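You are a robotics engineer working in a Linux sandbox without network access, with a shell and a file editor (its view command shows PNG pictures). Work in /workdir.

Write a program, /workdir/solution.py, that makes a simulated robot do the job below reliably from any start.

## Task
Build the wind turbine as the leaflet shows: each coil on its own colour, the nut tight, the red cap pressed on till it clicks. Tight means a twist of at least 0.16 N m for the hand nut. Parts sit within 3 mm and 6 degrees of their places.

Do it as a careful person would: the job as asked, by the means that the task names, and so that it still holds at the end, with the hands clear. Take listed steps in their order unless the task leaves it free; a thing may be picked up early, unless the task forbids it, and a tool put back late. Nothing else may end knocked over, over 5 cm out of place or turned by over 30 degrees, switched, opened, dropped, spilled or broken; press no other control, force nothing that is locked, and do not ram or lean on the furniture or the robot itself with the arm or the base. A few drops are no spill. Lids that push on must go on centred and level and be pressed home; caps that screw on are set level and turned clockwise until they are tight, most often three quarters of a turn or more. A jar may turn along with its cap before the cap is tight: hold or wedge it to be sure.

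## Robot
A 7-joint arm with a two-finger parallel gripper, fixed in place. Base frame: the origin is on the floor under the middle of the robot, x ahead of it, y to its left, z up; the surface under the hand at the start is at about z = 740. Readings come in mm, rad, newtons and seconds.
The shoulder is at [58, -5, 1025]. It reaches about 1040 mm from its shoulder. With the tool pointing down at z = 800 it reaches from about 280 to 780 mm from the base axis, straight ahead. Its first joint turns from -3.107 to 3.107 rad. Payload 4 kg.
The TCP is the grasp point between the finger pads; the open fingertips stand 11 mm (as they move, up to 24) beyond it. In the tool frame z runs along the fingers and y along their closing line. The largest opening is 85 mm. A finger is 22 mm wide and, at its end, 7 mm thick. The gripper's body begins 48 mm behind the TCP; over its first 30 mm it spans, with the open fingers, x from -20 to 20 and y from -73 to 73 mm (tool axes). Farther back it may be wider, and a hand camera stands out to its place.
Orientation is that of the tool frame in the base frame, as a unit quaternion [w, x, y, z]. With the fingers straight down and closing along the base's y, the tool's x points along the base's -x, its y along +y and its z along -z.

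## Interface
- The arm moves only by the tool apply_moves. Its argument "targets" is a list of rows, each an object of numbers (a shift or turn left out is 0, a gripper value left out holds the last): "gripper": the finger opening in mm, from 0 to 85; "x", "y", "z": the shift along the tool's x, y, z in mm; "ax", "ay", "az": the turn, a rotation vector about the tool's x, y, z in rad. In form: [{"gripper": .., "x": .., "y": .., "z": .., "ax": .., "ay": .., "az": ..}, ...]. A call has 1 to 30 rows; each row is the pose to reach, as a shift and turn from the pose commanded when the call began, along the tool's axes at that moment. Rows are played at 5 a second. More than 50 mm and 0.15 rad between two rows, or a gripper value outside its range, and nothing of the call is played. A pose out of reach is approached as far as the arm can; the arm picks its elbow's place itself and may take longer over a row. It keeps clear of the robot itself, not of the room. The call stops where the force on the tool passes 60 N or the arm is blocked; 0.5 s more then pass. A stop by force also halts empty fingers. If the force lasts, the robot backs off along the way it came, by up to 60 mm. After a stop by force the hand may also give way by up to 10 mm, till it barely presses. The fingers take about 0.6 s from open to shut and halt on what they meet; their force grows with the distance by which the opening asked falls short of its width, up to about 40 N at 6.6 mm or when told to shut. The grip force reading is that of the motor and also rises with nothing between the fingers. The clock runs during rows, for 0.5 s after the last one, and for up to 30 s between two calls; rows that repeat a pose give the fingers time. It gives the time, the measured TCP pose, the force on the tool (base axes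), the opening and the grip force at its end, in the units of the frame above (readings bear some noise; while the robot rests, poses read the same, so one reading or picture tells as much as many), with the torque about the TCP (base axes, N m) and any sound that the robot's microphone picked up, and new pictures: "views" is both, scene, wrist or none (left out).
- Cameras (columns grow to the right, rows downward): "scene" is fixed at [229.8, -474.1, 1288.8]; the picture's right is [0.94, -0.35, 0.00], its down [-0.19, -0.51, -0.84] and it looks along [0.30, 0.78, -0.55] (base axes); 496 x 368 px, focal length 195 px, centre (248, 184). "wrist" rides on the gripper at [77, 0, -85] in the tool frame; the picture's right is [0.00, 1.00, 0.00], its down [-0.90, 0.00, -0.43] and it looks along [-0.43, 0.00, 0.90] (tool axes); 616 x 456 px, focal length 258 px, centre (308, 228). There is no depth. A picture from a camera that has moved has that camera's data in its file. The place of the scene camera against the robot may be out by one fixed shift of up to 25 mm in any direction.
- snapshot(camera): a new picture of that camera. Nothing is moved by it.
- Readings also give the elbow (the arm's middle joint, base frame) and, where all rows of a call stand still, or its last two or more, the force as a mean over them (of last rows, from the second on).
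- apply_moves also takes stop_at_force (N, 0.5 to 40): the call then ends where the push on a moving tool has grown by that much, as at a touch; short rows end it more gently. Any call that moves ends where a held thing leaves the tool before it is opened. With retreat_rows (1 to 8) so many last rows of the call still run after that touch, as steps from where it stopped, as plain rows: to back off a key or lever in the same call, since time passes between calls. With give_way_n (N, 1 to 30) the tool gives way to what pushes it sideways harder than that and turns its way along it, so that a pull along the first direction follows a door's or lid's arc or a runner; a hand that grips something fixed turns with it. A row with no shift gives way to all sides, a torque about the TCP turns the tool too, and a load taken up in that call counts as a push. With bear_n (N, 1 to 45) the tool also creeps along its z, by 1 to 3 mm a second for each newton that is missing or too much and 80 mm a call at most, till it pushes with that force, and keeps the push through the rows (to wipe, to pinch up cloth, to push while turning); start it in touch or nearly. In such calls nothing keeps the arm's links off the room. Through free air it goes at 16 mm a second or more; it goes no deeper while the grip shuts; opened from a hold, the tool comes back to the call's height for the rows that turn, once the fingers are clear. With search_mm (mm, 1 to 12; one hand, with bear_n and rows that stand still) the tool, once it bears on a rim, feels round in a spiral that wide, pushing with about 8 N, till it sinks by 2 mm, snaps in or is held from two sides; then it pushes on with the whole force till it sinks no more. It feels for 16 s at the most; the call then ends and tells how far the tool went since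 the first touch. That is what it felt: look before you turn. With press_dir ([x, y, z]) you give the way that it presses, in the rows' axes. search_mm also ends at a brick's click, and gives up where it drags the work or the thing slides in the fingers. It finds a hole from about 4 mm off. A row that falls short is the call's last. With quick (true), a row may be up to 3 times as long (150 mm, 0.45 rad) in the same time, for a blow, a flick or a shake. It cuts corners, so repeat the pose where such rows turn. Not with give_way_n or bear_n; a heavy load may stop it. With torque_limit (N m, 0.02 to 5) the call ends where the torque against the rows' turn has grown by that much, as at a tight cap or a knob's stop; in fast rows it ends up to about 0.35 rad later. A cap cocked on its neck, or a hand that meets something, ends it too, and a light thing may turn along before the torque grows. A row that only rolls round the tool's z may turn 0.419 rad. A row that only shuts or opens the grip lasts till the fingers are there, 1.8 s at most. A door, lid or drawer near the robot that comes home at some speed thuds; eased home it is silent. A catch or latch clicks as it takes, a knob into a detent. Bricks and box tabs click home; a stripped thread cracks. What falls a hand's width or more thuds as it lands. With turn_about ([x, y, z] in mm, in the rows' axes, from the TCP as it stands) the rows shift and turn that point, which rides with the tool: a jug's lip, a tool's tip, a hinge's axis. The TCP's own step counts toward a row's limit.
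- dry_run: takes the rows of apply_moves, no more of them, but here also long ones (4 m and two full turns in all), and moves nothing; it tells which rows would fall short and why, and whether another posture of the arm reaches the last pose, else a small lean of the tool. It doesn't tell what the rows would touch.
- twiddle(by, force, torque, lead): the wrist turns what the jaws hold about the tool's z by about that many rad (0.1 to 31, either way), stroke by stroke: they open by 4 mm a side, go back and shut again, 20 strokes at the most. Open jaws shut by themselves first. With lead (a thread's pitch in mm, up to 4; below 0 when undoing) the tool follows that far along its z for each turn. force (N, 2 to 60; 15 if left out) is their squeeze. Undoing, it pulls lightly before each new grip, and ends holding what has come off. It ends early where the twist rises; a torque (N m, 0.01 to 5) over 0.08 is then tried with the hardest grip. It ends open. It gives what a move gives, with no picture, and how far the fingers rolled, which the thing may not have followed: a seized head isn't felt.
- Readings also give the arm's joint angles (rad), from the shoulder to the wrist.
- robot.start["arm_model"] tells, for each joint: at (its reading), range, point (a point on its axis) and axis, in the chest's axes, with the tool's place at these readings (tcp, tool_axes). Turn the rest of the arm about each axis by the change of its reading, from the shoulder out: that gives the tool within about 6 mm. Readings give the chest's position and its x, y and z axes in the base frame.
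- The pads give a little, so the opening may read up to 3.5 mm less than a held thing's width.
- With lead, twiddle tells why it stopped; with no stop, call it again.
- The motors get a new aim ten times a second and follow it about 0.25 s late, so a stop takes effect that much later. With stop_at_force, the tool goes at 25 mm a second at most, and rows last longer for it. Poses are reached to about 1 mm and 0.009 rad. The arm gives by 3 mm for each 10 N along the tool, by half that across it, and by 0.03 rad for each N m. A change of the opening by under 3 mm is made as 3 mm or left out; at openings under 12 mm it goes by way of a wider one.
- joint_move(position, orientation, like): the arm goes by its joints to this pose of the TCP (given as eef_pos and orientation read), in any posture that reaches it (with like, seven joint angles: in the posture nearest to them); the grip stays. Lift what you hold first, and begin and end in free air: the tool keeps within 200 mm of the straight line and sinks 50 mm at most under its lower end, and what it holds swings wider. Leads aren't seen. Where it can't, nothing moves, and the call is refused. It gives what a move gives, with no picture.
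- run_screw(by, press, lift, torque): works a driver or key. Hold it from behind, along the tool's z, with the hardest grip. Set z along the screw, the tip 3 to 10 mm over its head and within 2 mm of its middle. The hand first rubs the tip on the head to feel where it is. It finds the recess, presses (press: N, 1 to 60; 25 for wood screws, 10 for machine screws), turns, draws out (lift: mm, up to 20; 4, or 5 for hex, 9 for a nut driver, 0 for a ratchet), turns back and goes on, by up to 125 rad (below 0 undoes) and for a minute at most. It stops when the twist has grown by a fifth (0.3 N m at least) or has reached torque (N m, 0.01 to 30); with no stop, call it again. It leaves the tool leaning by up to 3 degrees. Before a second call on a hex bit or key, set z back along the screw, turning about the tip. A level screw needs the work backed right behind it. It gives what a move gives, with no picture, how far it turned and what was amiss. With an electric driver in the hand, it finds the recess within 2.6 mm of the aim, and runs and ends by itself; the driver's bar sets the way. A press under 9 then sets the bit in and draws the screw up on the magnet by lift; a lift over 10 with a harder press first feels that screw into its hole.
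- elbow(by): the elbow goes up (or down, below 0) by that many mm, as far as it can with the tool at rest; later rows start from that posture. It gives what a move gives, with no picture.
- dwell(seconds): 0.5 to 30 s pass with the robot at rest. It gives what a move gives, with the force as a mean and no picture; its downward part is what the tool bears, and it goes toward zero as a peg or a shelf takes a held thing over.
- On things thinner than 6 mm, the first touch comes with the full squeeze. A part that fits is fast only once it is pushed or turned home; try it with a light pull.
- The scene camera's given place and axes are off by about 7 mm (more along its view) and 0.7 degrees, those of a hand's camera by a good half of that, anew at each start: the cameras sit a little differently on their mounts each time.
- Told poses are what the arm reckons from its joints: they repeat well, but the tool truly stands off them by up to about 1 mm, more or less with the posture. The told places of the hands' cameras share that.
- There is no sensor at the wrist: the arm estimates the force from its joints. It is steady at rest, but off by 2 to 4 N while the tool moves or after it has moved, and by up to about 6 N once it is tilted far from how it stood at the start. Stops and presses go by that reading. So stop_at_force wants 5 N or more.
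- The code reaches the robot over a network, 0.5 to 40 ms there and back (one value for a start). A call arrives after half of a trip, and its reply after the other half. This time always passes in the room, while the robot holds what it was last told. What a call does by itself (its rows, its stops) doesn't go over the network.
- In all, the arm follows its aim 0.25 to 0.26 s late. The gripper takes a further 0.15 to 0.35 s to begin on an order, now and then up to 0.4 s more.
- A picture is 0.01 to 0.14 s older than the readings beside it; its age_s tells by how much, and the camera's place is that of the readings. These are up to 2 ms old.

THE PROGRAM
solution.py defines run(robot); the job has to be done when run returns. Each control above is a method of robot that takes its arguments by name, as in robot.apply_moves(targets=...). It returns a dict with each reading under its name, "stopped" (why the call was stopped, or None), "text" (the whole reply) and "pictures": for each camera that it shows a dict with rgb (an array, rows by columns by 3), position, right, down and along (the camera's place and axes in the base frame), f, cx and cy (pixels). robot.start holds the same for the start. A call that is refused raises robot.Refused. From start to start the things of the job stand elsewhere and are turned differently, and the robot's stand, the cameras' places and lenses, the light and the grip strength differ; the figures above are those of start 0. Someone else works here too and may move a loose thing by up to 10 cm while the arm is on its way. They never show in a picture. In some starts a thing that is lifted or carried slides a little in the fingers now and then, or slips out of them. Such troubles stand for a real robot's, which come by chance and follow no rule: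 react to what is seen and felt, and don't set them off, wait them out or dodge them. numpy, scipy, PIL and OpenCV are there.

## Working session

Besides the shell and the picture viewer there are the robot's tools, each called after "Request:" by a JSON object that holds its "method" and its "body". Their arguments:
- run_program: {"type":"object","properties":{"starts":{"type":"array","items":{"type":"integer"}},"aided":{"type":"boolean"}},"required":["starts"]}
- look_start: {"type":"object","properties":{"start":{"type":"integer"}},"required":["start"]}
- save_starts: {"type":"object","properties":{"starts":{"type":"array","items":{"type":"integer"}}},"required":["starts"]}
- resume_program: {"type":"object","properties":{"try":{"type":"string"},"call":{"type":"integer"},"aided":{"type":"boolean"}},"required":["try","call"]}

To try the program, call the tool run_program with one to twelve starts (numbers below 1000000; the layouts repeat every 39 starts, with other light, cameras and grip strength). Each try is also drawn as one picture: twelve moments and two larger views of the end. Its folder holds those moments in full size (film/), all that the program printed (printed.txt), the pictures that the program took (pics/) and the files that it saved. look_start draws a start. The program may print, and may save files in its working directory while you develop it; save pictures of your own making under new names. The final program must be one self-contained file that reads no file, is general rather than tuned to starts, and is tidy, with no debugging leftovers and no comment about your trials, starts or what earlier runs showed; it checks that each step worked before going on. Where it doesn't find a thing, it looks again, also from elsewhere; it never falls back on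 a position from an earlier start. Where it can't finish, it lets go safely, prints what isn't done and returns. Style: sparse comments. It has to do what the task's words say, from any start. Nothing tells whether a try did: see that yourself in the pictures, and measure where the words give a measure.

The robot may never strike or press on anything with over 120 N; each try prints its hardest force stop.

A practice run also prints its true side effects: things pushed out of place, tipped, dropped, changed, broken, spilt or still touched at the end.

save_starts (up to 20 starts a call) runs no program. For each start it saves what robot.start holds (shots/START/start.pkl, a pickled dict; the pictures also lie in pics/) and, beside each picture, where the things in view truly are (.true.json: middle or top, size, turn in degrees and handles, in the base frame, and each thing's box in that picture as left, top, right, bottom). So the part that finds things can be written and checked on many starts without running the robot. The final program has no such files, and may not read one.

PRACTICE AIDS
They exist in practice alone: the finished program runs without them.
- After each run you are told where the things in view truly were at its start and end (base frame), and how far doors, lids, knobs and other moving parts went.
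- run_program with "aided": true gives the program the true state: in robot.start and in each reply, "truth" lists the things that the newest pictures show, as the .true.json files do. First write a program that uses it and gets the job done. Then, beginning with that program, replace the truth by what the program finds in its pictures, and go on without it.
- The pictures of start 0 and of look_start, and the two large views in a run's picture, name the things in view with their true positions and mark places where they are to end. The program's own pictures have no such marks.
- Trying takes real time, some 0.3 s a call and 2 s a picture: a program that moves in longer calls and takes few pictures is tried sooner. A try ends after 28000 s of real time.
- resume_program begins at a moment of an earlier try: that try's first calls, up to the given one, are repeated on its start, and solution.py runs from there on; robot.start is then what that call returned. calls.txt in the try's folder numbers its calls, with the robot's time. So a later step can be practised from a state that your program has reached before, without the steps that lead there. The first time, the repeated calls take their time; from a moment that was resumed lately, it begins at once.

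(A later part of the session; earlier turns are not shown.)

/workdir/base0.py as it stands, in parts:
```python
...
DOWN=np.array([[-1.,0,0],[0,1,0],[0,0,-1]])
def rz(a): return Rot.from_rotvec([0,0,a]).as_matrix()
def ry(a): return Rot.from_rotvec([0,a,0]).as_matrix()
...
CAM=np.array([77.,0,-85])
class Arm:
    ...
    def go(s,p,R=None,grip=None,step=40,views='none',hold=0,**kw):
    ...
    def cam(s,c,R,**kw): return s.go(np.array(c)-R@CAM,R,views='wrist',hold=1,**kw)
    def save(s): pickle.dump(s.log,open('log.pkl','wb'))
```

Request:
{"method": "run_program", "body": {"starts": [0], "aided": true}}

```text
start 0: the program ran to its end; ended at 19 s after 12 calls; force stops 0; side effects: none; picture: runs/003_start0/film.png
truly, at the start (base frame, mm): turbine base middle [647.0, 150.0, 864.0], turned -90.0 degrees; red coil middle [494.0, 191.0, 748.0], turned 74.0 degrees; yellow coil middle [488.0, 40.0, 748.0], turned 64.0 degrees; blue coil middle [521.0, 354.0, 748.0], turned -26.0 degrees; red coil middle [417.0, 327.0, 748.0], turned -100.0 degrees; yellow coil middle [508.0, 114.0, 748.0], turned -76.0 degrees; blue coil middle [549.0, 424.0, 748.0], turned 11.0 degrees; ball bearing middle [429.0, 102.0, 746.0], turned -163.0 degrees; magnet disc middle [685.0, 368.0, 753.0], turned -92.0 degrees; wind scoop middle [413.0, 28.0, 775.0], turned -102.0 degrees; wind scoop middle [483.0, -151.0, 775.0], turned -83.0 degrees; wind scoop middle [396.0, -229.0, 775.0], turned 82.0 degrees; wind scoop middle [411.0, -59.0, 775.0], turned -10.0 degrees; wind scoop middle [605.0, -281.0, 775.0], turned 173.0 degrees; wind scoop middle [506.0, -246.0, 775.0], turned 24.0 degrees; pegged disc middle [668.0, -76.0, 751.0], turned -43.0 degrees
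truly, at the end (base frame, mm): turbine base middle [647.0, 150.0, 864.0], turned -90.0 degrees; red coil middle [494.0, 191.0, 748.0], turned 74.0 degrees; yellow coil middle [488.0, 40.0, 748.0], turned 64.0 degrees; blue coil middle [521.0, 354.0, 748.0], turned -26.0 degrees; red coil middle [417.0, 327.0, 748.0], turned -100.0 degrees; yellow coil middle [508.0, 114.0, 748.0], turned -76.0 degrees; magnet disc middle [685.0, 368.0, 753.0], turned -92.0 degrees; wind scoop middle [413.0, 28.0, 775.0], turned -102.0 degrees; wind scoop middle [483.0, -151.0, 775.0], turned -83.0 degrees; wind scoop middle [396.0, -229.0, 775.0], turned 82.0 degrees; wind scoop middle [411.0, -59.0, 775.0], turned -10.0 degrees; wind scoop middle [605.0, -281.0, 775.0], turned 173.0 degrees; wind scoop middle [506.0, -246.0, 775.0], turned 24.0 degrees; pegged disc middle [668.0, -76.0, 751.0], turned -43.0 degrees; cover disc middle [658.0, 625.0, 751.0], turned 162.0 degrees; hand nut middle [509.0, -35.0, 747.0], turned -122.0 degrees
[ 500.  150. 1150.] [499.7, 149.3, 1150.2] [-0.001, 0.0, 1.0, 0.001] [0.8, 0.2, 0.6] None [-0.175, 0.524, -0.998, 1.037, 0.442, 1.78, 2.484]
[ 813.6  150.  1084.4] [813.7, 149.4, 1083.4] [0.34, 0.0, 0.94, 0.001] [0.5, 0.3, -0.2] None [-0.059, 0.787, -0.784, 0.979, 0.951, 0.979, 2.436]
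[ 903.6  280.  1004.4] [902.7, 280.3, 1004.0] [0.341, -0.001, 0.94, 0.002] [-0.9, 0.0, -0.6] None [0.4, 1.269, -0.696, 0.042, 0.976, 1.203, 2.7]
[ 903.6  150.  1004.4] [903.4, 149.7, 1004.0] [0.341, 0.0, 0.94, 0.001] [1.5, 1.8, -0.5] None [0.037, 1.061, -0.752, 0.637, 0.986, 0.969, 2.58]
[ 903.6   20.  1004.4] [903.6, 19.2, 1004.3] [0.341, 0.0, 0.94, 0.001] [0.1, 0.0, -0.3] None [-0.213, 1.023, -0.805, 0.764, 0.916, 0.881, 2.737]
[858.6  20.  929.4] [858.2, 19.0, 929.0] [0.341, 0.0, 0.94, 0.001] [-0.1, 0.0, -0.8] None [-0.284, 0.965, -0.716, 1.147, 1.052, 0.623, 2.457]
[823.6  20.  874.4] [822.1, 20.1, 873.8] [0.341, 0.0, 0.94, 0.001] [0.1, 0.6, 0.9] None [-0.253, 0.927, -0.552, 1.367, 1.189, 0.422, 2.203]
[873.6  20.  929.4] [873.4, 19.3, 929.3] [0.34, 0.0, 0.94, 0.001] [1.3, 0.8, 0.2] None [-0.267, 1.002, -0.726, 1.066, 1.028, 0.656, 2.512]
[873.6 150.  929.4] [873.3, 149.6, 929.1] [0.341, 0.0, 0.94, 0.0] [0.9, 0.7, -0.4] None [-0.007, 1.018, -0.635, 0.976, 1.056, 0.737, 2.332]
[873.6 280.  929.4] [873.3, 279.9, 928.9] [0.341, 0.001, 0.94, 0.0] [0.7, -0.3, -0.4] None [0.253, 1.131, -0.625, 0.693, 1.072, 0.906, 2.29]
[823.6 280.  874.4] [823.0, 279.5, 874.4] [0.342, 0.001, 0.94, 0.0] [1.2, 0.4, 0.2] None [0.25, 1.047, -0.506, 1.052, 1.183, 0.719, 1.972]
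[ 813.6  280.  1084.4] [813.2, 279.8, 1083.9] [0.341, 0.001, 0.94, 0.0] [1.2, -0.6, -0.3] None [0.262, 0.892, -0.679, 0.707, 0.976, 1.124, 2.37]
clock: 19.4
eef_pos: [813.2, 279.8, 1083.9]
orientation: [0.341, 0.001, 0.94, 0.0]
ft_force: [1.2, -0.6, -0.3]
wrist_torque: [0.18, 0.07, 0.13]
grip_width: 85.1
grip_force: 0.1
joint angles: [0.262, 0.892, -0.679, 0.707, 0.976, 1.124, 2.37]
elbow: [376.1, 77.1, 1292.0]
joints allow a turn about the tool's z of: [5.76, -0.698]
chest position: [0.0, -0.0, 1024.8]
chest axes: [[1.0, 0.0, 0.0], [0.0, 1.0, 0.0], [0.0, 0.0, 1.0]]
```

```bash
cd /workdir; ls -R runs/003_start0; cat runs/003_start0/calls.txt | cut -c1-200; python - <<'E'
from PIL import Image
import pickle
L=pickle.load(open('runs/003_start0/log.pkl','rb'))
ims=[Image.fromarray(l['pictures']['wrist']['rgb']).rotate(180) for l in L if l['pictures']]
M=Image.new('RGB',(616*3,456*4))
for i,im in enumerate(ims): M.paste(im,(i%3*616,i//3*456))
M.save('v/a.png')
for l in L: print([t for t in l.get('truth',[]) if 'coil' not in t['name'] and 'scoop' not in t['name']][-2:])
E
```

```text
runs/003_start0:
calls.txt
film
film.png
log.pkl
pics
printed.txt
solution.py

runs/003_start0/film:
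00_0s.png
01_0s.png
02_6s.png
03_6s.png
04_6s.png
05_12s.png
06_12s.png
07_17s.png
08_17s.png
09_17s.png
10_19s.png
11_19s.png

runs/003_start0/pics:
000_scene.json
000_scene.png
000_wrist.json
000_wrist.png
002_wrist.json
002_wrist.png
003_wrist.json
003_wrist.png
005_wrist.json
005_wrist.png
006_wrist.json
006_wrist.png
007_wrist.json
007_wrist.png
008_wrist.json
008_wrist.png
010_wrist.json
010_wrist.png
011_wrist.json
011_wrist.png
012_wrist.json
012_wrist.png
013_wrist.json
013_wrist.png
015_wrist.json
015_wrist.png
1 1.3 s apply_moves
2 3.9 s apply_moves
3 5.9 s apply_moves
4 7.8 s apply_moves
5 9.3 s apply_moves
6 10.7 s apply_moves
7 11.8 s apply_moves
8 12.9 s apply_moves
9 14.6 s apply_moves
10 16.2 s apply_moves
11 17.4 s apply_moves
12 19.4 s apply_moves
[{'name': 'magnet disc', 'centre': [685.0, 368.0, 753.0], 'size': [169.0, 169.0, 26.0], 'yaw': -92.0, 'tilt': 0, 'foot_top_z': [740.0, 766.0]}, {'name': 'pegged disc', 'centre': [668.0, -76.0, 751.0], 'size': [169.0, 169.0, 23.0], 'yaw': -43.0, 'tilt': 0, 'foot_top_z': [740.0, 763.0]}]
[{'name': 'cover disc', 'centre': [658.0, 625.0, 751.0], 'size': [169.0, 169.0, 23.0], 'yaw': 162.0, 'tilt': 0, 'foot_top_z': [740.0, 763.0]}, {'name': 'hand nut', 'centre': [509.0, -35.0, 747.0], 'size': [31.0, 31.0, 14.0], 'yaw': -122.0, 'tilt': 0, 'foot_top_z': [740.0, 754.0]}]
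[{'name': 'cover disc', 'centre': [658.0, 625.0, 751.0], 'size': [169.0, 169.0, 23.0], 'yaw': 162.0, 'tilt': 0, 'foot_top_z': [740.0, 763.0]}, {'name': 'hand nut', 'centre': [509.0, -35.0, 747.0], 'size': [31.0, 31.0, 14.0], 'yaw': -122.0, 'tilt': 0, 'foot_top_z': [740.0, 754.0]}]
[{'name': 'cover disc', 'centre': [658.0, 625.0, 751.0], 'size': [169.0, 169.0, 23.0], 'yaw': 162.0, 'tilt': 0, 'foot_top_z': [740.0, 763.0]}, {'name': 'hand nut', 'centre': [509.0, -35.0, 747.0], 'size': [31.0, 31.0, 14.0], 'yaw': -122.0, 'tilt': 0, 'foot_top_z': [740.0, 754.0]}]
[{'name': 'cover disc', 'centre': [658.0, 625.0, 751.0], 'size': [169.0, 169.0, 23.0], 'yaw': 162.0, 'tilt': 0, 'foot_top_z': [740.0, 763.0]}, {'name': 'hand nut', 'centre': [509.0, -35.0, 747.0], 'size': [31.0, 31.0, 14.0], 'yaw': -122.0, 'tilt': 0, 'foot_top_z': [740.0, 754.0]}]
[{'name': 'cover disc', 'centre': [658.0, 625.0, 751.0], 'size': [169.0, 169.0, 23.0], 'yaw': 162.0, 'tilt': 0, 'foot_top_z': [740.0, 763.0]}, {'name': 'hand nut', 'centre': [509.0, -35.0, 747.0], 'size': [31.0, 31.0, 14.0], 'yaw': -122.0, 'tilt': 0, 'foot_top_z': [740.0, 754.0]}]
[{'name': 'cover disc', 'centre': [658.0, 625.0, 751.0], 'size': [169.0, 169.0, 23.0], 'yaw': 162.0, 'tilt': 0, 'foot_top_z': [740.0, 763.0]}, {'name': 'hand nut', 'centre': [509.0, -35.0, 747.0], 'size': [31.0, 31.0, 14.0], 'yaw': -122.0, 'tilt': 0, 'foot_top_z': [740.0, 754.0]}]
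[{'name': 'cover disc', 'centre': [658.0, 625.0, 751.0], 'size': [169.0, 169.0, 23.0], 'yaw': 162.0, 'tilt': 0, 'foot_top_z': [740.0, 763.0]}, {'name': 'hand nut', 'centre': [509.0, -35.0, 747.0], 'size': [31.0, 31.0, 14.0], 'yaw': -122.0, 'tilt': 0, 'foot_top_z': [740.0, 754.0]}]
[{'name': 'cover disc', 'centre': [658.0, 625.0, 751.0], 'size': [169.0, 169.0, 23.0], 'yaw': 162.0, 'tilt': 0, 'foot_top_z': [740.0, 763.0]}, {'name': 'hand nut', 'centre': [509.0, -35.0, 747.0], 'size': [31.0, 31.0, 14.0], 'yaw': -122.0, 'tilt': 0, 'foot_top_z': [740.0, 754.0]}]
[{'name': 'cover disc', 'centre': [658.0, 625.0, 751.0], 'size': [169.0, 169.0, 23.0], 'yaw': 162.0, 'tilt': 0, 'foot_top_z': [740.0, 763.0]}, {'name': 'hand nut', 'centre': [509.0, -35.0, 747.0], 'size': [31.0, 31.0, 14.0], 'yaw': -122.0, 'tilt': 0, 'foot_top_z': [740.0, 754.0]}]
[{'name': 'cover disc', 'centre': [658.0, 625.0, 751.0], 'size': [169.0, 169.0, 23.0], 'yaw': 162.0, 'tilt': 0, 'foot_top_z': [740.0, 763.0]}, {'name': 'hand nut', 'centre': [509.0, -35.0, 747.0], 'size': [31.0, 31.0, 14.0], 'yaw': -122.0, 'tilt': 0, 'foot_top_z': [740.0, 754.0]}]
[{'name': 'cover disc', 'centre': [658.0, 625.0, 751.0], 'size': [169.0, 169.0, 23.0], 'yaw': 162.0, 'tilt': 0, 'foot_top_z': [740.0, 763.0]}, {'name': 'hand nut', 'centre': [509.0, -35.0, 747.0], 'size': [31.0, 31.0, 14.0], 'yaw': -122.0, 'tilt': 0, 'foot_top_z': [740.0, 754.0]}]
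```

View /workdir/v/a.png

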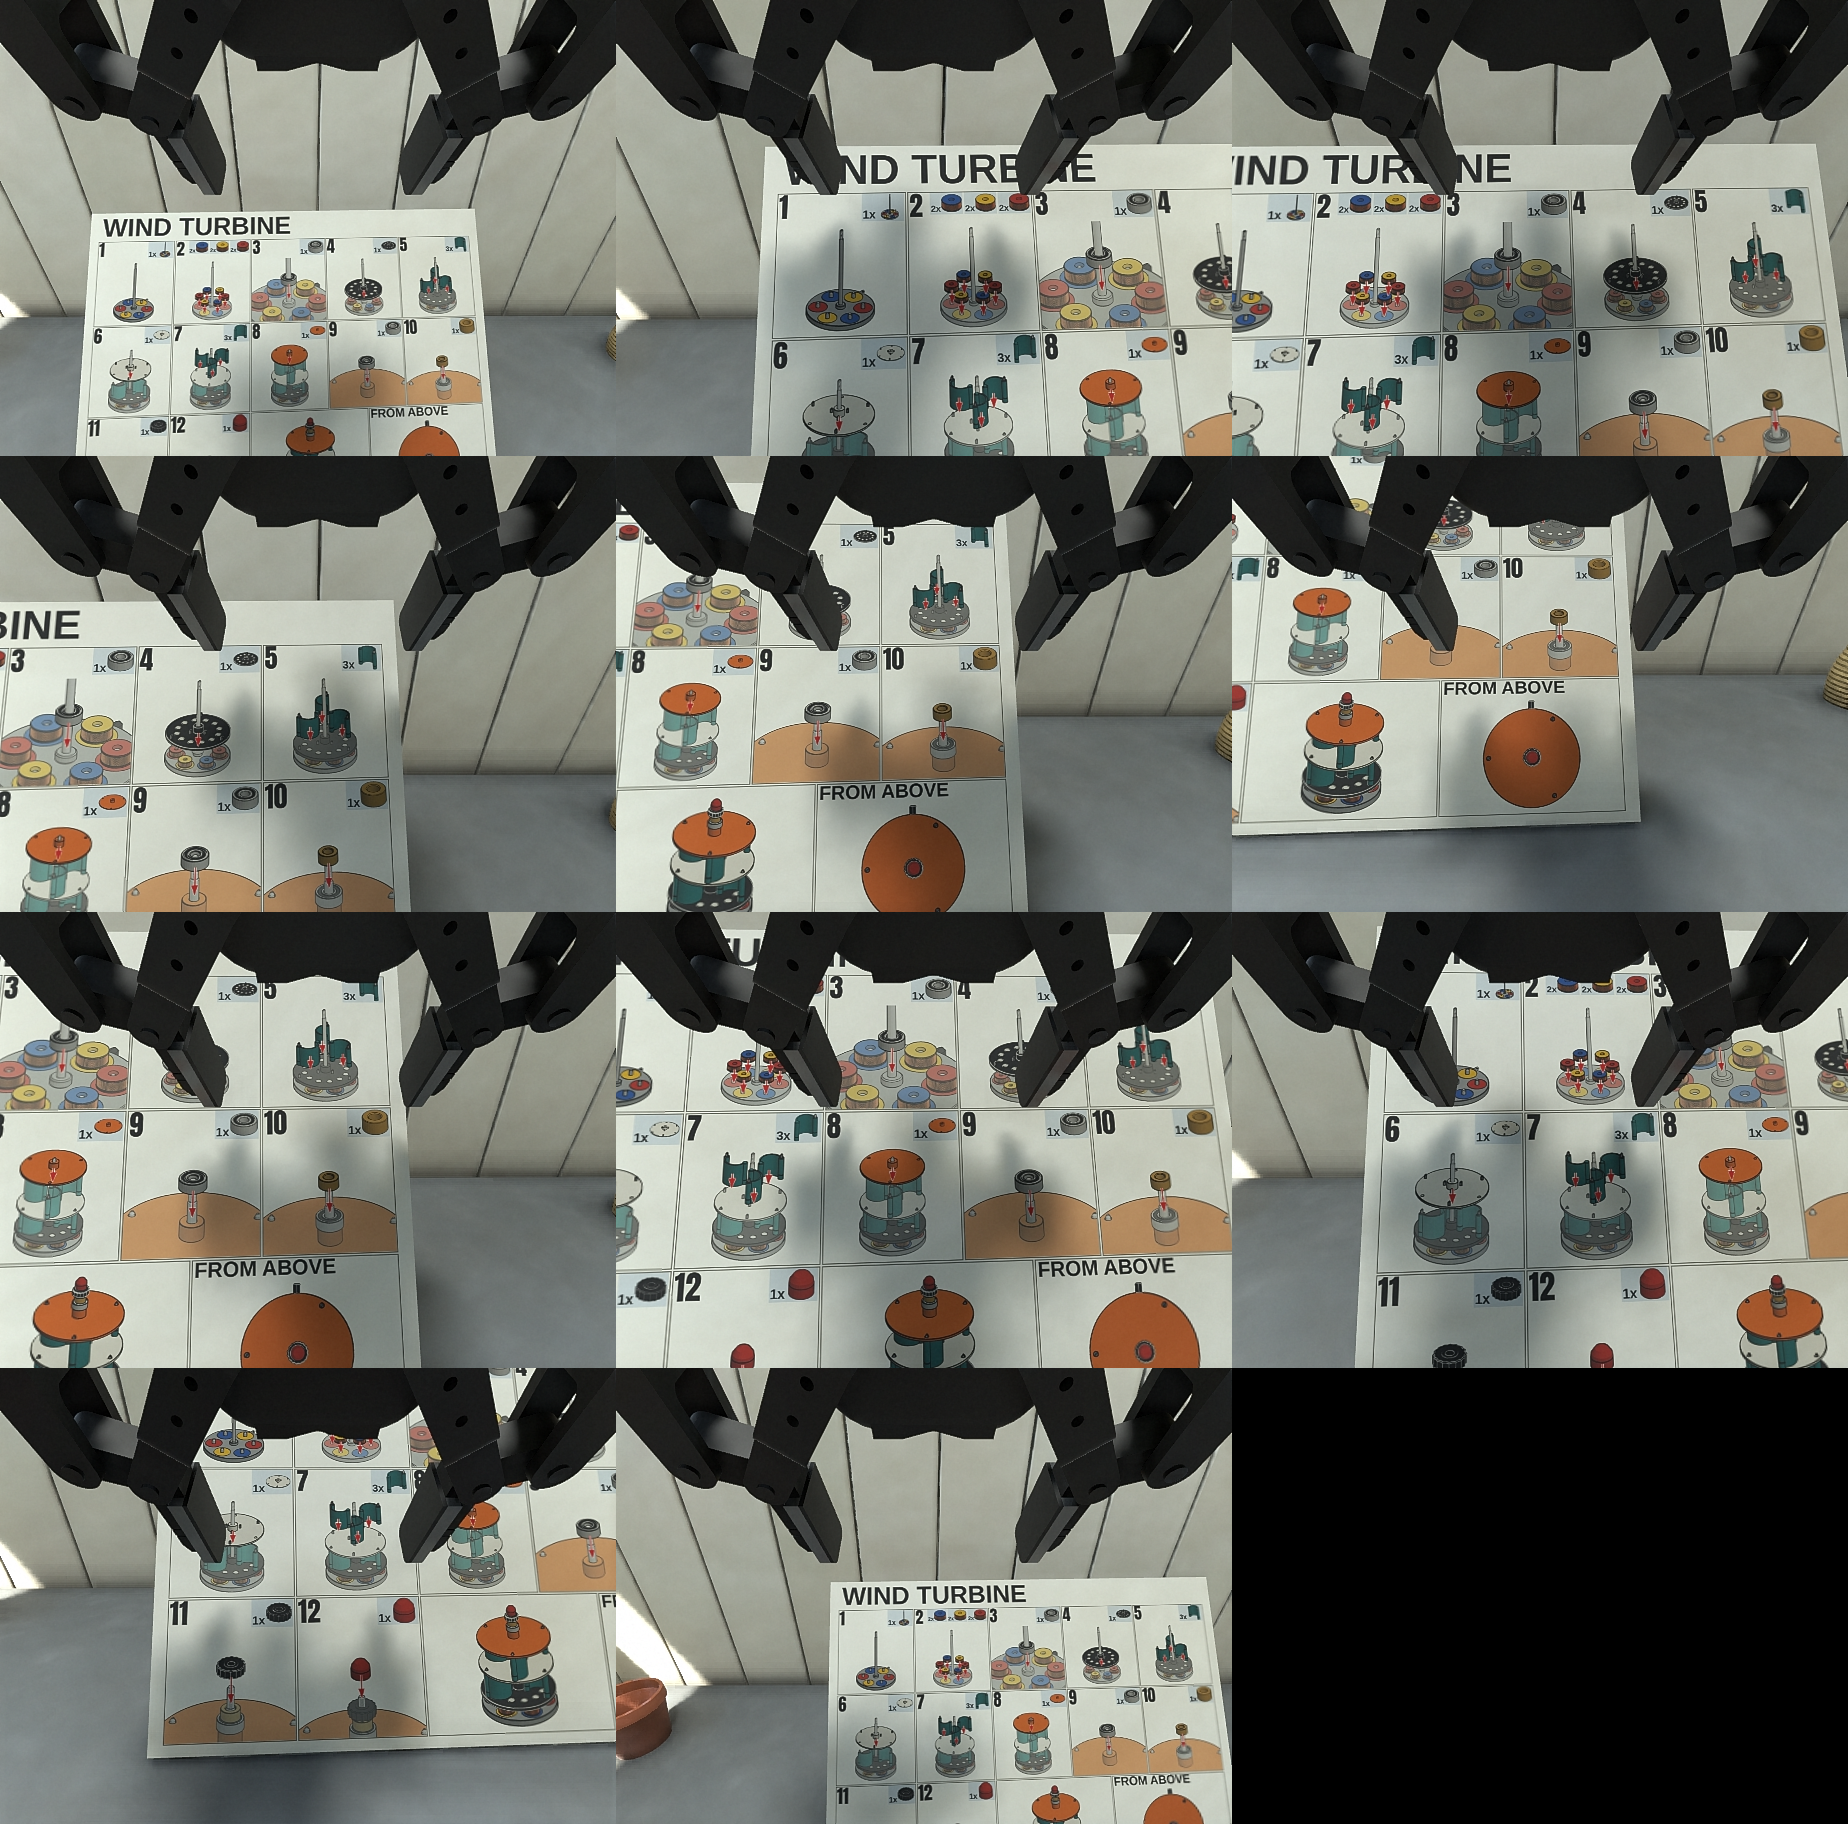

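```bash
cd /workdir; python - <<'E'
from PIL import Image
im=Image.open('v/a.png')
B=[(135,645,265,785),(263,645,393,785),(1380,1110,1520,1270),(1525,1110,1665,1270),(1660,1110,1800,1270),(445,1595,585,1740),(1460,680,1600,820),(770,200,910,340)]
M=Image.new('RGB',(1600,900))
for i,b in enumerate(B): M.paste(im.crop(b).resize((400,450),Image.LANCZOS),(i%4*400,i//4*450))
M.save('v/b.png')
E
cat base0.py > solution.py; cat >> solution.py <<'E'
def run(robot):
    a=Arm(robot)
    V=ry(np.radians(25.5))@DOWN   # camera straight down
    def look(t,d,tilt=15,yaw=0):
        R=rz(np.radians(yaw))@ry(np.radians(tilt))@DOWN
        ray=R@np.array([-0.2,0,0.98])
        c=np.array(t)-d*ray
        p=c-R@CAM
        if np.linalg.norm(p[:2]-a.p[:2])>5:
            a.go([a.p[0],a.p[1],max(a.p[2],1040)])
            a.go([p[0],p[1],max(p[2],1040)],R)
        a.cam(c,R)
    look([668,-76,745],150,12)
    look([668,-76,745],170,-30)
    look([685,368,745],150,12)
    look([685,368,745],170,-30)
    look([658,625,745],170,-10,45)
    look([413,28,775],170,12)
    look([413,28,775],170,-25,-90)
    look([483,-151,775],170,12)
    look([605,-281,775],170,-30)
    look([509,-35,745],140,12)
    look([429,102,745],140,12)
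    look([400,240,745],140,12)
    look([720,-310,745],140,-20)
    look([590,150,750],170,-25)
    look([647,150,987],140,12)
    look([647,150,967],170,-40)
    a.save()
E
```

```text
(no output)
```

View /workdir/v/b.png

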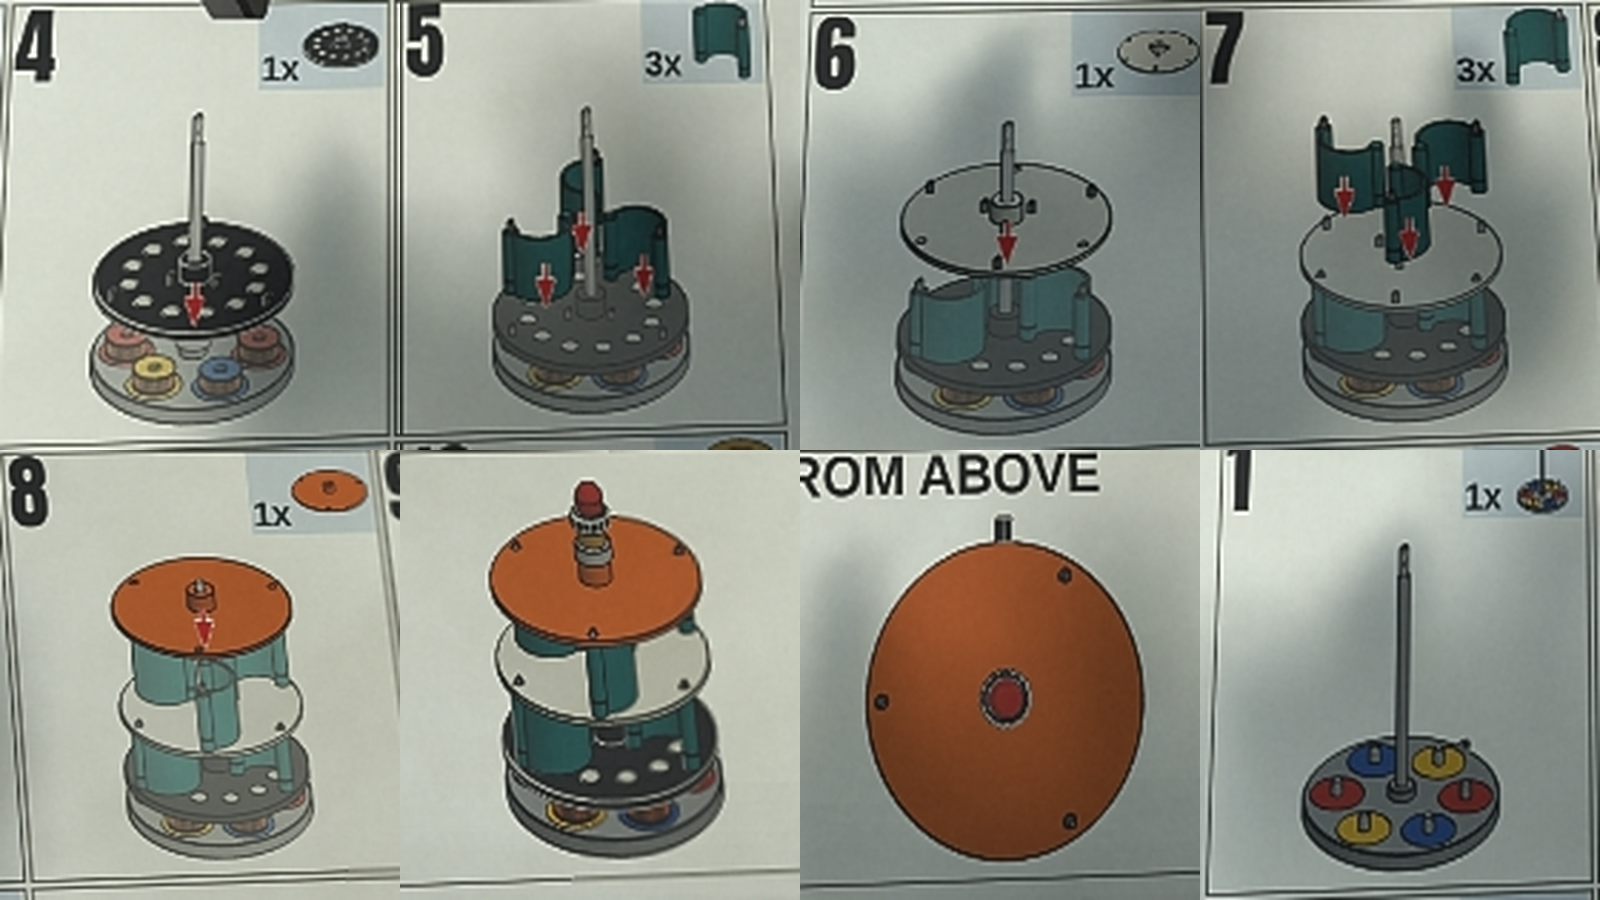

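Request:
{"method": "run_program", "body": {"starts": [0], "aided": true}}

```text
start 0: the program ran to its end; ended at 97 s after 48 calls; force stops 1, the hardest at 72 N; side effects: none; picture: runs/004_start0/film.png
truly, at the start (base frame, mm): turbine base middle [647.0, 150.0, 864.0], turned -90.0 degrees; red coil middle [494.0, 191.0, 748.0], turned 74.0 degrees; yellow coil middle [488.0, 40.0, 748.0], turned 64.0 degrees; blue coil middle [521.0, 354.0, 748.0], turned -26.0 degrees; red coil middle [417.0, 327.0, 748.0], turned -100.0 degrees; yellow coil middle [508.0, 114.0, 748.0], turned -76.0 degrees; blue coil middle [549.0, 424.0, 748.0], turned 11.0 degrees; ball bearing middle [429.0, 102.0, 746.0], turned -163.0 degrees; magnet disc middle [685.0, 368.0, 753.0], turned -92.0 degrees; wind scoop middle [413.0, 28.0, 775.0], turned -102.0 degrees; wind scoop middle [483.0, -151.0, 775.0], turned -83.0 degrees; wind scoop middle [396.0, -229.0, 775.0], turned 82.0 degrees; wind scoop middle [411.0, -59.0, 775.0], turned -10.0 degrees; wind scoop middle [605.0, -281.0, 775.0], turned 173.0 degrees; wind scoop middle [506.0, -246.0, 775.0], turned 24.0 degrees; pegged disc middle [668.0, -76.0, 751.0], turned -43.0 degrees
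truly, at the end (base frame, mm): turbine base middle [717.0, 106.0, 864.0], turned -91.0 degrees; red coil middle [494.0, 191.0, 748.0], turned 74.0 degrees; yellow coil middle [488.0, 40.0, 748.0], turned 64.0 degrees; blue coil middle [521.0, 354.0, 748.0], turned -26.0 degrees; red coil middle [417.0, 327.0, 748.0], turned -100.0 degrees; yellow coil middle [508.0, 114.0, 748.0], turned -76.0 degrees; magnet disc middle [685.0, 368.0, 753.0], turned -92.0 degrees; wind scoop middle [397.0, 56.0, 757.0], turned -141.0 degrees; wind scoop middle [480.0, -159.0, 757.0], turned -151.0 degrees; wind scoop middle [396.0, -229.0, 775.0], turned 82.0 degrees; wind scoop middle [409.0, -60.0, 775.0], turned -11.0 degrees; wind scoop middle [605.0, -281.0, 775.0], turned 173.0 degrees; wind scoop middle [513.0, -228.0, 775.0], turned 20.0 degrees; pegged disc middle [668.0, -76.0, 751.0], turned -43.0 degrees; cover disc middle [658.0, 625.0, 751.0], turned 162.0 degrees; hand nut middle [509.0, -35.0, 747.0], turned -122.0 degrees
.274, 2.204]
[487.8 102.  785.9] [455.2, 32.6, 750.7] [0.014, 0.011, 1.0, -0.001] [0.1, 0.4, 4.9] stopped in row 8: the force on the tool passed its limit at 72 N (the readings are from after the stop); the commanded pose is now the measured one [-0.581, 1.035, -1.065, 2.033, 1.258, 0.92, 1.906]
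[ 487.8  102.  1040. ] [394.9, 33.4, 999.5] [0.017, 0.011, 1.0, 0.0] [1.1, 0.1, -0.7] None [-0.958, 0.635, -1.663, 1.887, 0.675, 1.349, 2.236]
[ 458.8  240.  1040. ] [369.5, 173.1, 992.1] [0.016, 0.011, 1.0, -0.002] [2.1, -0.8, -0.7] None [-0.466, 0.552, -1.473, 1.847, 0.607, 1.278, 1.937]
[458.8 240.  785.9] [428.4, 171.4, 750.8] [0.014, 0.011, 1.0, -0.002] [-2.3, -1.7, 17.0] None [-0.155, 0.963, -0.935, 1.997, 1.159, 0.826, 1.637]
[ 458.8  240.  1040. ] [369.6, 172.3, 991.1] [0.017, 0.011, 1.0, 0.0] [-0.1, -0.5, 0.7] None [-0.473, 0.541, -1.466, 1.854, 0.599, 1.262, 1.951]
[ 748.2 -310.  1040. ] [628.2, -365.0, 1058.0] [0.282, 0.013, 0.959, -0.002] [0.6, 0.7, 0.7] None [-1.141, 1.351, -2.196, 1.155, 1.662, 1.658, 3.061]
[ 748.2 -310.   810.8] [678.9, -365.6, 834.3] [0.282, 0.013, 0.959, -0.002] [0.1, 0.4, -0.3] None [-1.134, 1.714, -2.019, 1.302, 1.902, 1.388, 3.039]
[ 748.2 -310.  1040. ] [627.4, -364.7, 1058.5] [0.282, 0.013, 0.959, -0.002] [0.9, -1.0, -0.7] None [-1.141, 1.351, -2.196, 1.155, 1.66, 1.66, 3.061]
[ 594.5  150.  1040. ] [491.1, 99.7, 1025.1] [0.322, 0.014, 0.947, -0.006] [0.5, 1.4, -0.6] None [-0.581, 1.004, -2.03, 2.129, 1.511, 1.691, 1.47]
[594.5 150.  842.1] [534.4, 97.8, 832.0] [0.321, 0.013, 0.947, -0.004] [1.9, -1.8, 0.1] None [-0.483, 1.368, -1.56, 2.295, 2.056, 1.609, 1.281]
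[ 594.5  150.  1040. ] [490.9, 99.6, 1025.1] [0.32, 0.012, 0.947, -0.003] [1.8, 0.3, -0.4] None [-0.59, 1.005, -2.035, 2.129, 1.506, 1.684, 1.477]
[ 705.8  150.  1040. ] [599.8, 95.9, 1049.8] [0.003, 0.011, 1.0, 0.001] [1.3, 0.7, -0.6] None [-0.307, 1.014, -1.628, 1.009, 1.112, 1.894, 2.323]
[ 705.8  150.  1027.9] [602.5, 96.3, 1038.0] [0.005, 0.013, 1.0, 0.001] [0.7, 1.7, 1.1] None [-0.316, 1.016, -1.595, 1.037, 1.098, 1.854, 2.318]
[ 705.8  150.  1040. ] [599.6, 95.7, 1049.9] [0.005, 0.013, 1.0, 0.0] [1.3, -0.7, -0.5] None [-0.312, 0.984, -1.567, 1.018, 1.061, 1.855, 2.337]
[ 627.5  150.  1057.1] [519.7, 98.7, 1049.7] [0.444, 0.012, 0.896, -0.006] [0.1, 0.0, -0.5] None [-0.744, 0.668, -1.787, 2.262, 1.709, 1.244, 1.297]
[ 627.5  150.  1057.1] [519.8, 98.6, 1049.4] [0.443, 0.012, 0.896, -0.006] [0.2, 0.2, -0.8] None [-0.742, 0.668, -1.785, 2.26, 1.707, 1.246, 1.299]
```

```bash
cd /workdir; head -34 runs/004_start0/printed.txt | cut -c1-330; python - <<'E'
from PIL import Image
import pickle
L=pickle.load(open('runs/004_start0/log.pkl','rb'))
ims=[Image.fromarray(l['pictures']['wrist']['rgb']) for l in L if l['pictures']]
M=Image.new('RGB',(616*3,456*3))
for i,im in enumerate(ims[:9]): M.paste(im,(i%3*616,i//3*456))
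M.save('v/a.png')
E
```

```text
[ 434.8  149.3 1040. ] [434.6, 149.3, 1040.3] [0.0, 0.0, 1.0, 0.0] [0.5, 0.2, -0.2] None [-0.349, 0.419, -1.056, 1.574, 0.368, 1.367, 2.395]
[ 726.9  -76.  1040. ] [662.0, -27.5, 1038.9] [-0.08, -0.001, 0.997, -0.001] [0.3, 0.2, 1.5] None [-0.138, 1.035, -0.782, 0.298, 0.679, 2.044, 3.056]
[726.9 -76.  795.9] [674.0, -27.6, 795.3] [-0.079, 0.0, 0.997, -0.001] [-0.5, -0.4, 0.2] None [-0.281, 1.196, -0.745, 0.852, 0.674, 1.449, 2.873]
[ 726.9  -76.  1040. ] [662.2, -27.5, 1039.5] [-0.078, -0.001, 0.997, 0.0] [1.6, 0.9, -0.2] None [-0.138, 1.03, -0.757, 0.302, 0.653, 2.039, 3.058]
[ 664.4  -76.  1040. ] [599.3, -26.8, 1036.0] [0.283, 0.002, 0.959, -0.001] [0.1, 0.9, -0.7] None [-0.951, 0.522, -1.299, 1.787, 0.915, 0.77, 2.433]
[664.4 -76.  837.2] [609.8, -27.6, 833.6] [0.282, 0.003, 0.96, -0.001] [0.3, 1.3, 1.3] None [-0.606, 0.768, -0.787, 2.039, 1.852, 0.457, 1.538]
[ 664.4  -76.  1040. ] [599.6, -26.7, 1036.3] [0.282, 0.002, 0.96, -0.001] [1.0, 1.2, 0.5] None [-0.955, 0.536, -1.318, 1.782, 0.927, 0.785, 2.426]
[ 743.9  368.  1040. ] [658.3, 300.7, 1038.3] [0.017, -0.001, 1.0, 0.001] [1.4, -2.3, -0.2] None [0.449, 1.108, -0.908, 0.079, 0.895, 1.953, 2.634]
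[743.9 368.  795.9] [716.4, 301.0, 801.4] [0.017, 0.0, 1.0, 0.001] [1.1, 0.5, -0.6] None [0.295, 1.354, -0.922, 0.422, 0.911, 1.496, 2.512]
[ 743.9  368.  1040. ] [658.3, 300.5, 1038.7] [0.018, 0.0, 1.0, 0.002] [0.0, 0.0, -0.7] None [0.438, 1.101, -0.916, 0.105, 0.894, 1.943, 2.62]
[ 681.4  368.  1040. ] [597.0, 300.4, 1023.6] [0.375, 0.004, 0.927, 0.001] [-0.7, 0.7, -0.9] None [0.199, 0.567, -0.846, 1.674, 1.349, 0.983, 1.491]
[681.4 368.  837.2] [645.8, 301.4, 826.0] [0.375, 0.0, 0.927, 0.002] [0.3, 0.6, 0.4] None [0.286, 0.937, -0.639, 1.733, 1.859, 0.874, 1.026]
[ 681.4  368.  1040. ] [597.1, 301.1, 1023.6] [0.374, 0.0, 0.927, 0.003] [0.1, -0.3, -0.5] None [0.204, 0.562, -0.834, 1.674, 1.339, 0.969, 1.503]
[ 677.9  644.9 1040. ] [594.4, 569.8, 1022.9] [0.196, -0.373, 0.907, -0.011] [0.6, 0.1, 0.2] None [0.895, 1.182, -0.967, 0.03, 1.175, 1.607, 3.044]
[677.9 644.9 832.8] [645.8, 571.3, 821.8] [0.196, -0.372, 0.907, -0.012] [-0.7, 1.5, 0.4] None [0.702, 1.361, -0.949, 0.426, 1.194, 1.23, 2.82]
[ 677.9  644.9 1040. ] [594.1, 570.2, 1022.5] [0.197, -0.372, 0.907, -0.011] [0.5, 0.9, -1.2] None [0.883, 1.173, -0.908, 0.061, 1.108, 1.599, 3.028]
[ 472.   28. 1040.] [381.7, -42.2, 965.1] [0.023, 0.009, 1.0, 0.008] [1.6, -1.0, -0.6] None [-1.227, 0.59, -1.581, 2.0, 0.648, 1.176, 2.517]
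[472.   28.  845.9] [431.0, -41.4, 777.2] [0.021, 0.009, 1.0, 0.005] [-0.2, -0.4, -0.8] None [-0.789, 0.883, -1.009, 2.114, 1.143, 0.789, 2.162]
[ 472.   28. 1040.] [382.1, -41.8, 965.0] [0.024, 0.009, 1.0, 0.004] [0.6, -0.2, -1.6] None [-1.222, 0.571, -1.566, 2.002, 0.637, 1.164, 2.527]
[ 413.    23.5 1040. ] [325.1, -45.9, 950.4] [0.235, 0.712, 0.658, -0.066] [0.8, -1.7, -1.1] None [-1.857, -0.01, -2.162, 2.351, 0.681, 0.822, 0.703]
[413.   23.5 867.1] [373.7, -39.5, 796.8] [0.251, 0.713, 0.653, -0.038] [-0.7, 5.7, 42.0] None [-2.262, -0.707, -2.292, 2.494, 0.476, -0.079, 0.785]
[ 413.    23.5 1040. ] [326.1, -44.7, 950.2] [0.232, 0.712, 0.66, -0.062] [1.4, -0.3, -0.1] None [-1.833, -0.007, -2.135, 2.349, 0.674, 0.815, 0.716]
[ 542. -151. 1040.] [447.1, -222.9, 981.0] [0.023, 0.01, 1.0, 0.007] [-0.1, -0.6, 0.2] None [-1.311, 0.929, -1.604, 1.599, 0.929, 1.532, 2.819]
[ 542.  -151.   845.9] [497.3, -224.7, 801.1] [0.024, 0.012, 1.0, -0.003] [0.3, -4.0, 16.0] None [-1.147, 1.183, -1.325, 1.696, 1.23, 1.257, 2.66]
[ 542. -151. 1040.] [446.6, -222.5, 981.2] [0.024, 0.011, 1.0, 0.005] [-0.1, -0.9, -0.5] None [-1.311, 0.927, -1.607, 1.604, 0.932, 1.532, 2.81]
[ 601.4 -281.  1040. ] [501.4, -354.1, 994.5] [0.378, 0.012, 0.926, 0.0] [0.9, 0.9, -1.0] None [-1.751, 1.239, -1.796, 1.792, 1.297, 0.937, 2.983]
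[ 601.4 -281.   867.2] [544.2, -352.8, 826.4] [0.378, 0.012, 0.926, 0.001] [1.0, -0.4, 0.7] None [-1.637, 1.471, -1.494, 1.852, 1.728, 0.721, 2.793]
[ 601.4 -281.  1040. ] [501.3, -353.4, 994.3] [0.377, 0.012, 0.926, 0.001] [0.5, 1.8, -0.9] None [-1.752, 1.232, -1.789, 1.794, 1.292, 0.93, 2.983]
[ 567.8  -35.  1040. ] [473.2, -106.6, 989.3] [0.021, 0.012, 1.0, 0.003] [1.5, -1.2, 0.3] None [-1.079, 0.838, -1.569, 1.653, 0.855, 1.477, 2.564]
[567.8 -35.  785.9] [541.2, -106.3, 754.6] [0.023, 0.011, 1.0, -0.005] [0.9, -2.4, 25.2] None [-0.846, 1.199, -1.189, 1.717, 1.271, 1.134, 2.377]
[ 567.8  -35.  1040. ] [474.2, -107.5, 989.1] [0.021, 0.012, 1.0, 0.006] [1.8, -2.1, 0.1] None [-1.08, 0.838, -1.566, 1.649, 0.852, 1.473, 2.573]
[ 487.8  102.  1040. ] [398.6, 31.3, 969.8] [0.02, 0.011, 1.0, 0.004] [1.8, 0.3, 1.0] None [-0.935, 0.672, -1.613, 1.946, 0.73, 1.274, 2.204]
[487.8 102.  785.9] [455.2, 32.6, 750.7] [0.014, 0.011, 1.0, -0.001] [0.1, 0.4, 4.9] stopped in row 8: the force on the tool passed its limit at 72 N (the readings are from after the stop); the commanded pose is now the measured one [-0.581, 1.035, -1.065, 2.033, 1.258, 0.92, 1.906]
[ 487.8  102.  1040. ] [394.9, 33.4, 999.5] [0.017, 0.011, 1.0, 0.0] [1.1, 0.1, -0.7] None [-0.958, 0.635, -1.663, 1.887, 0.675, 1.349, 2.236]
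```

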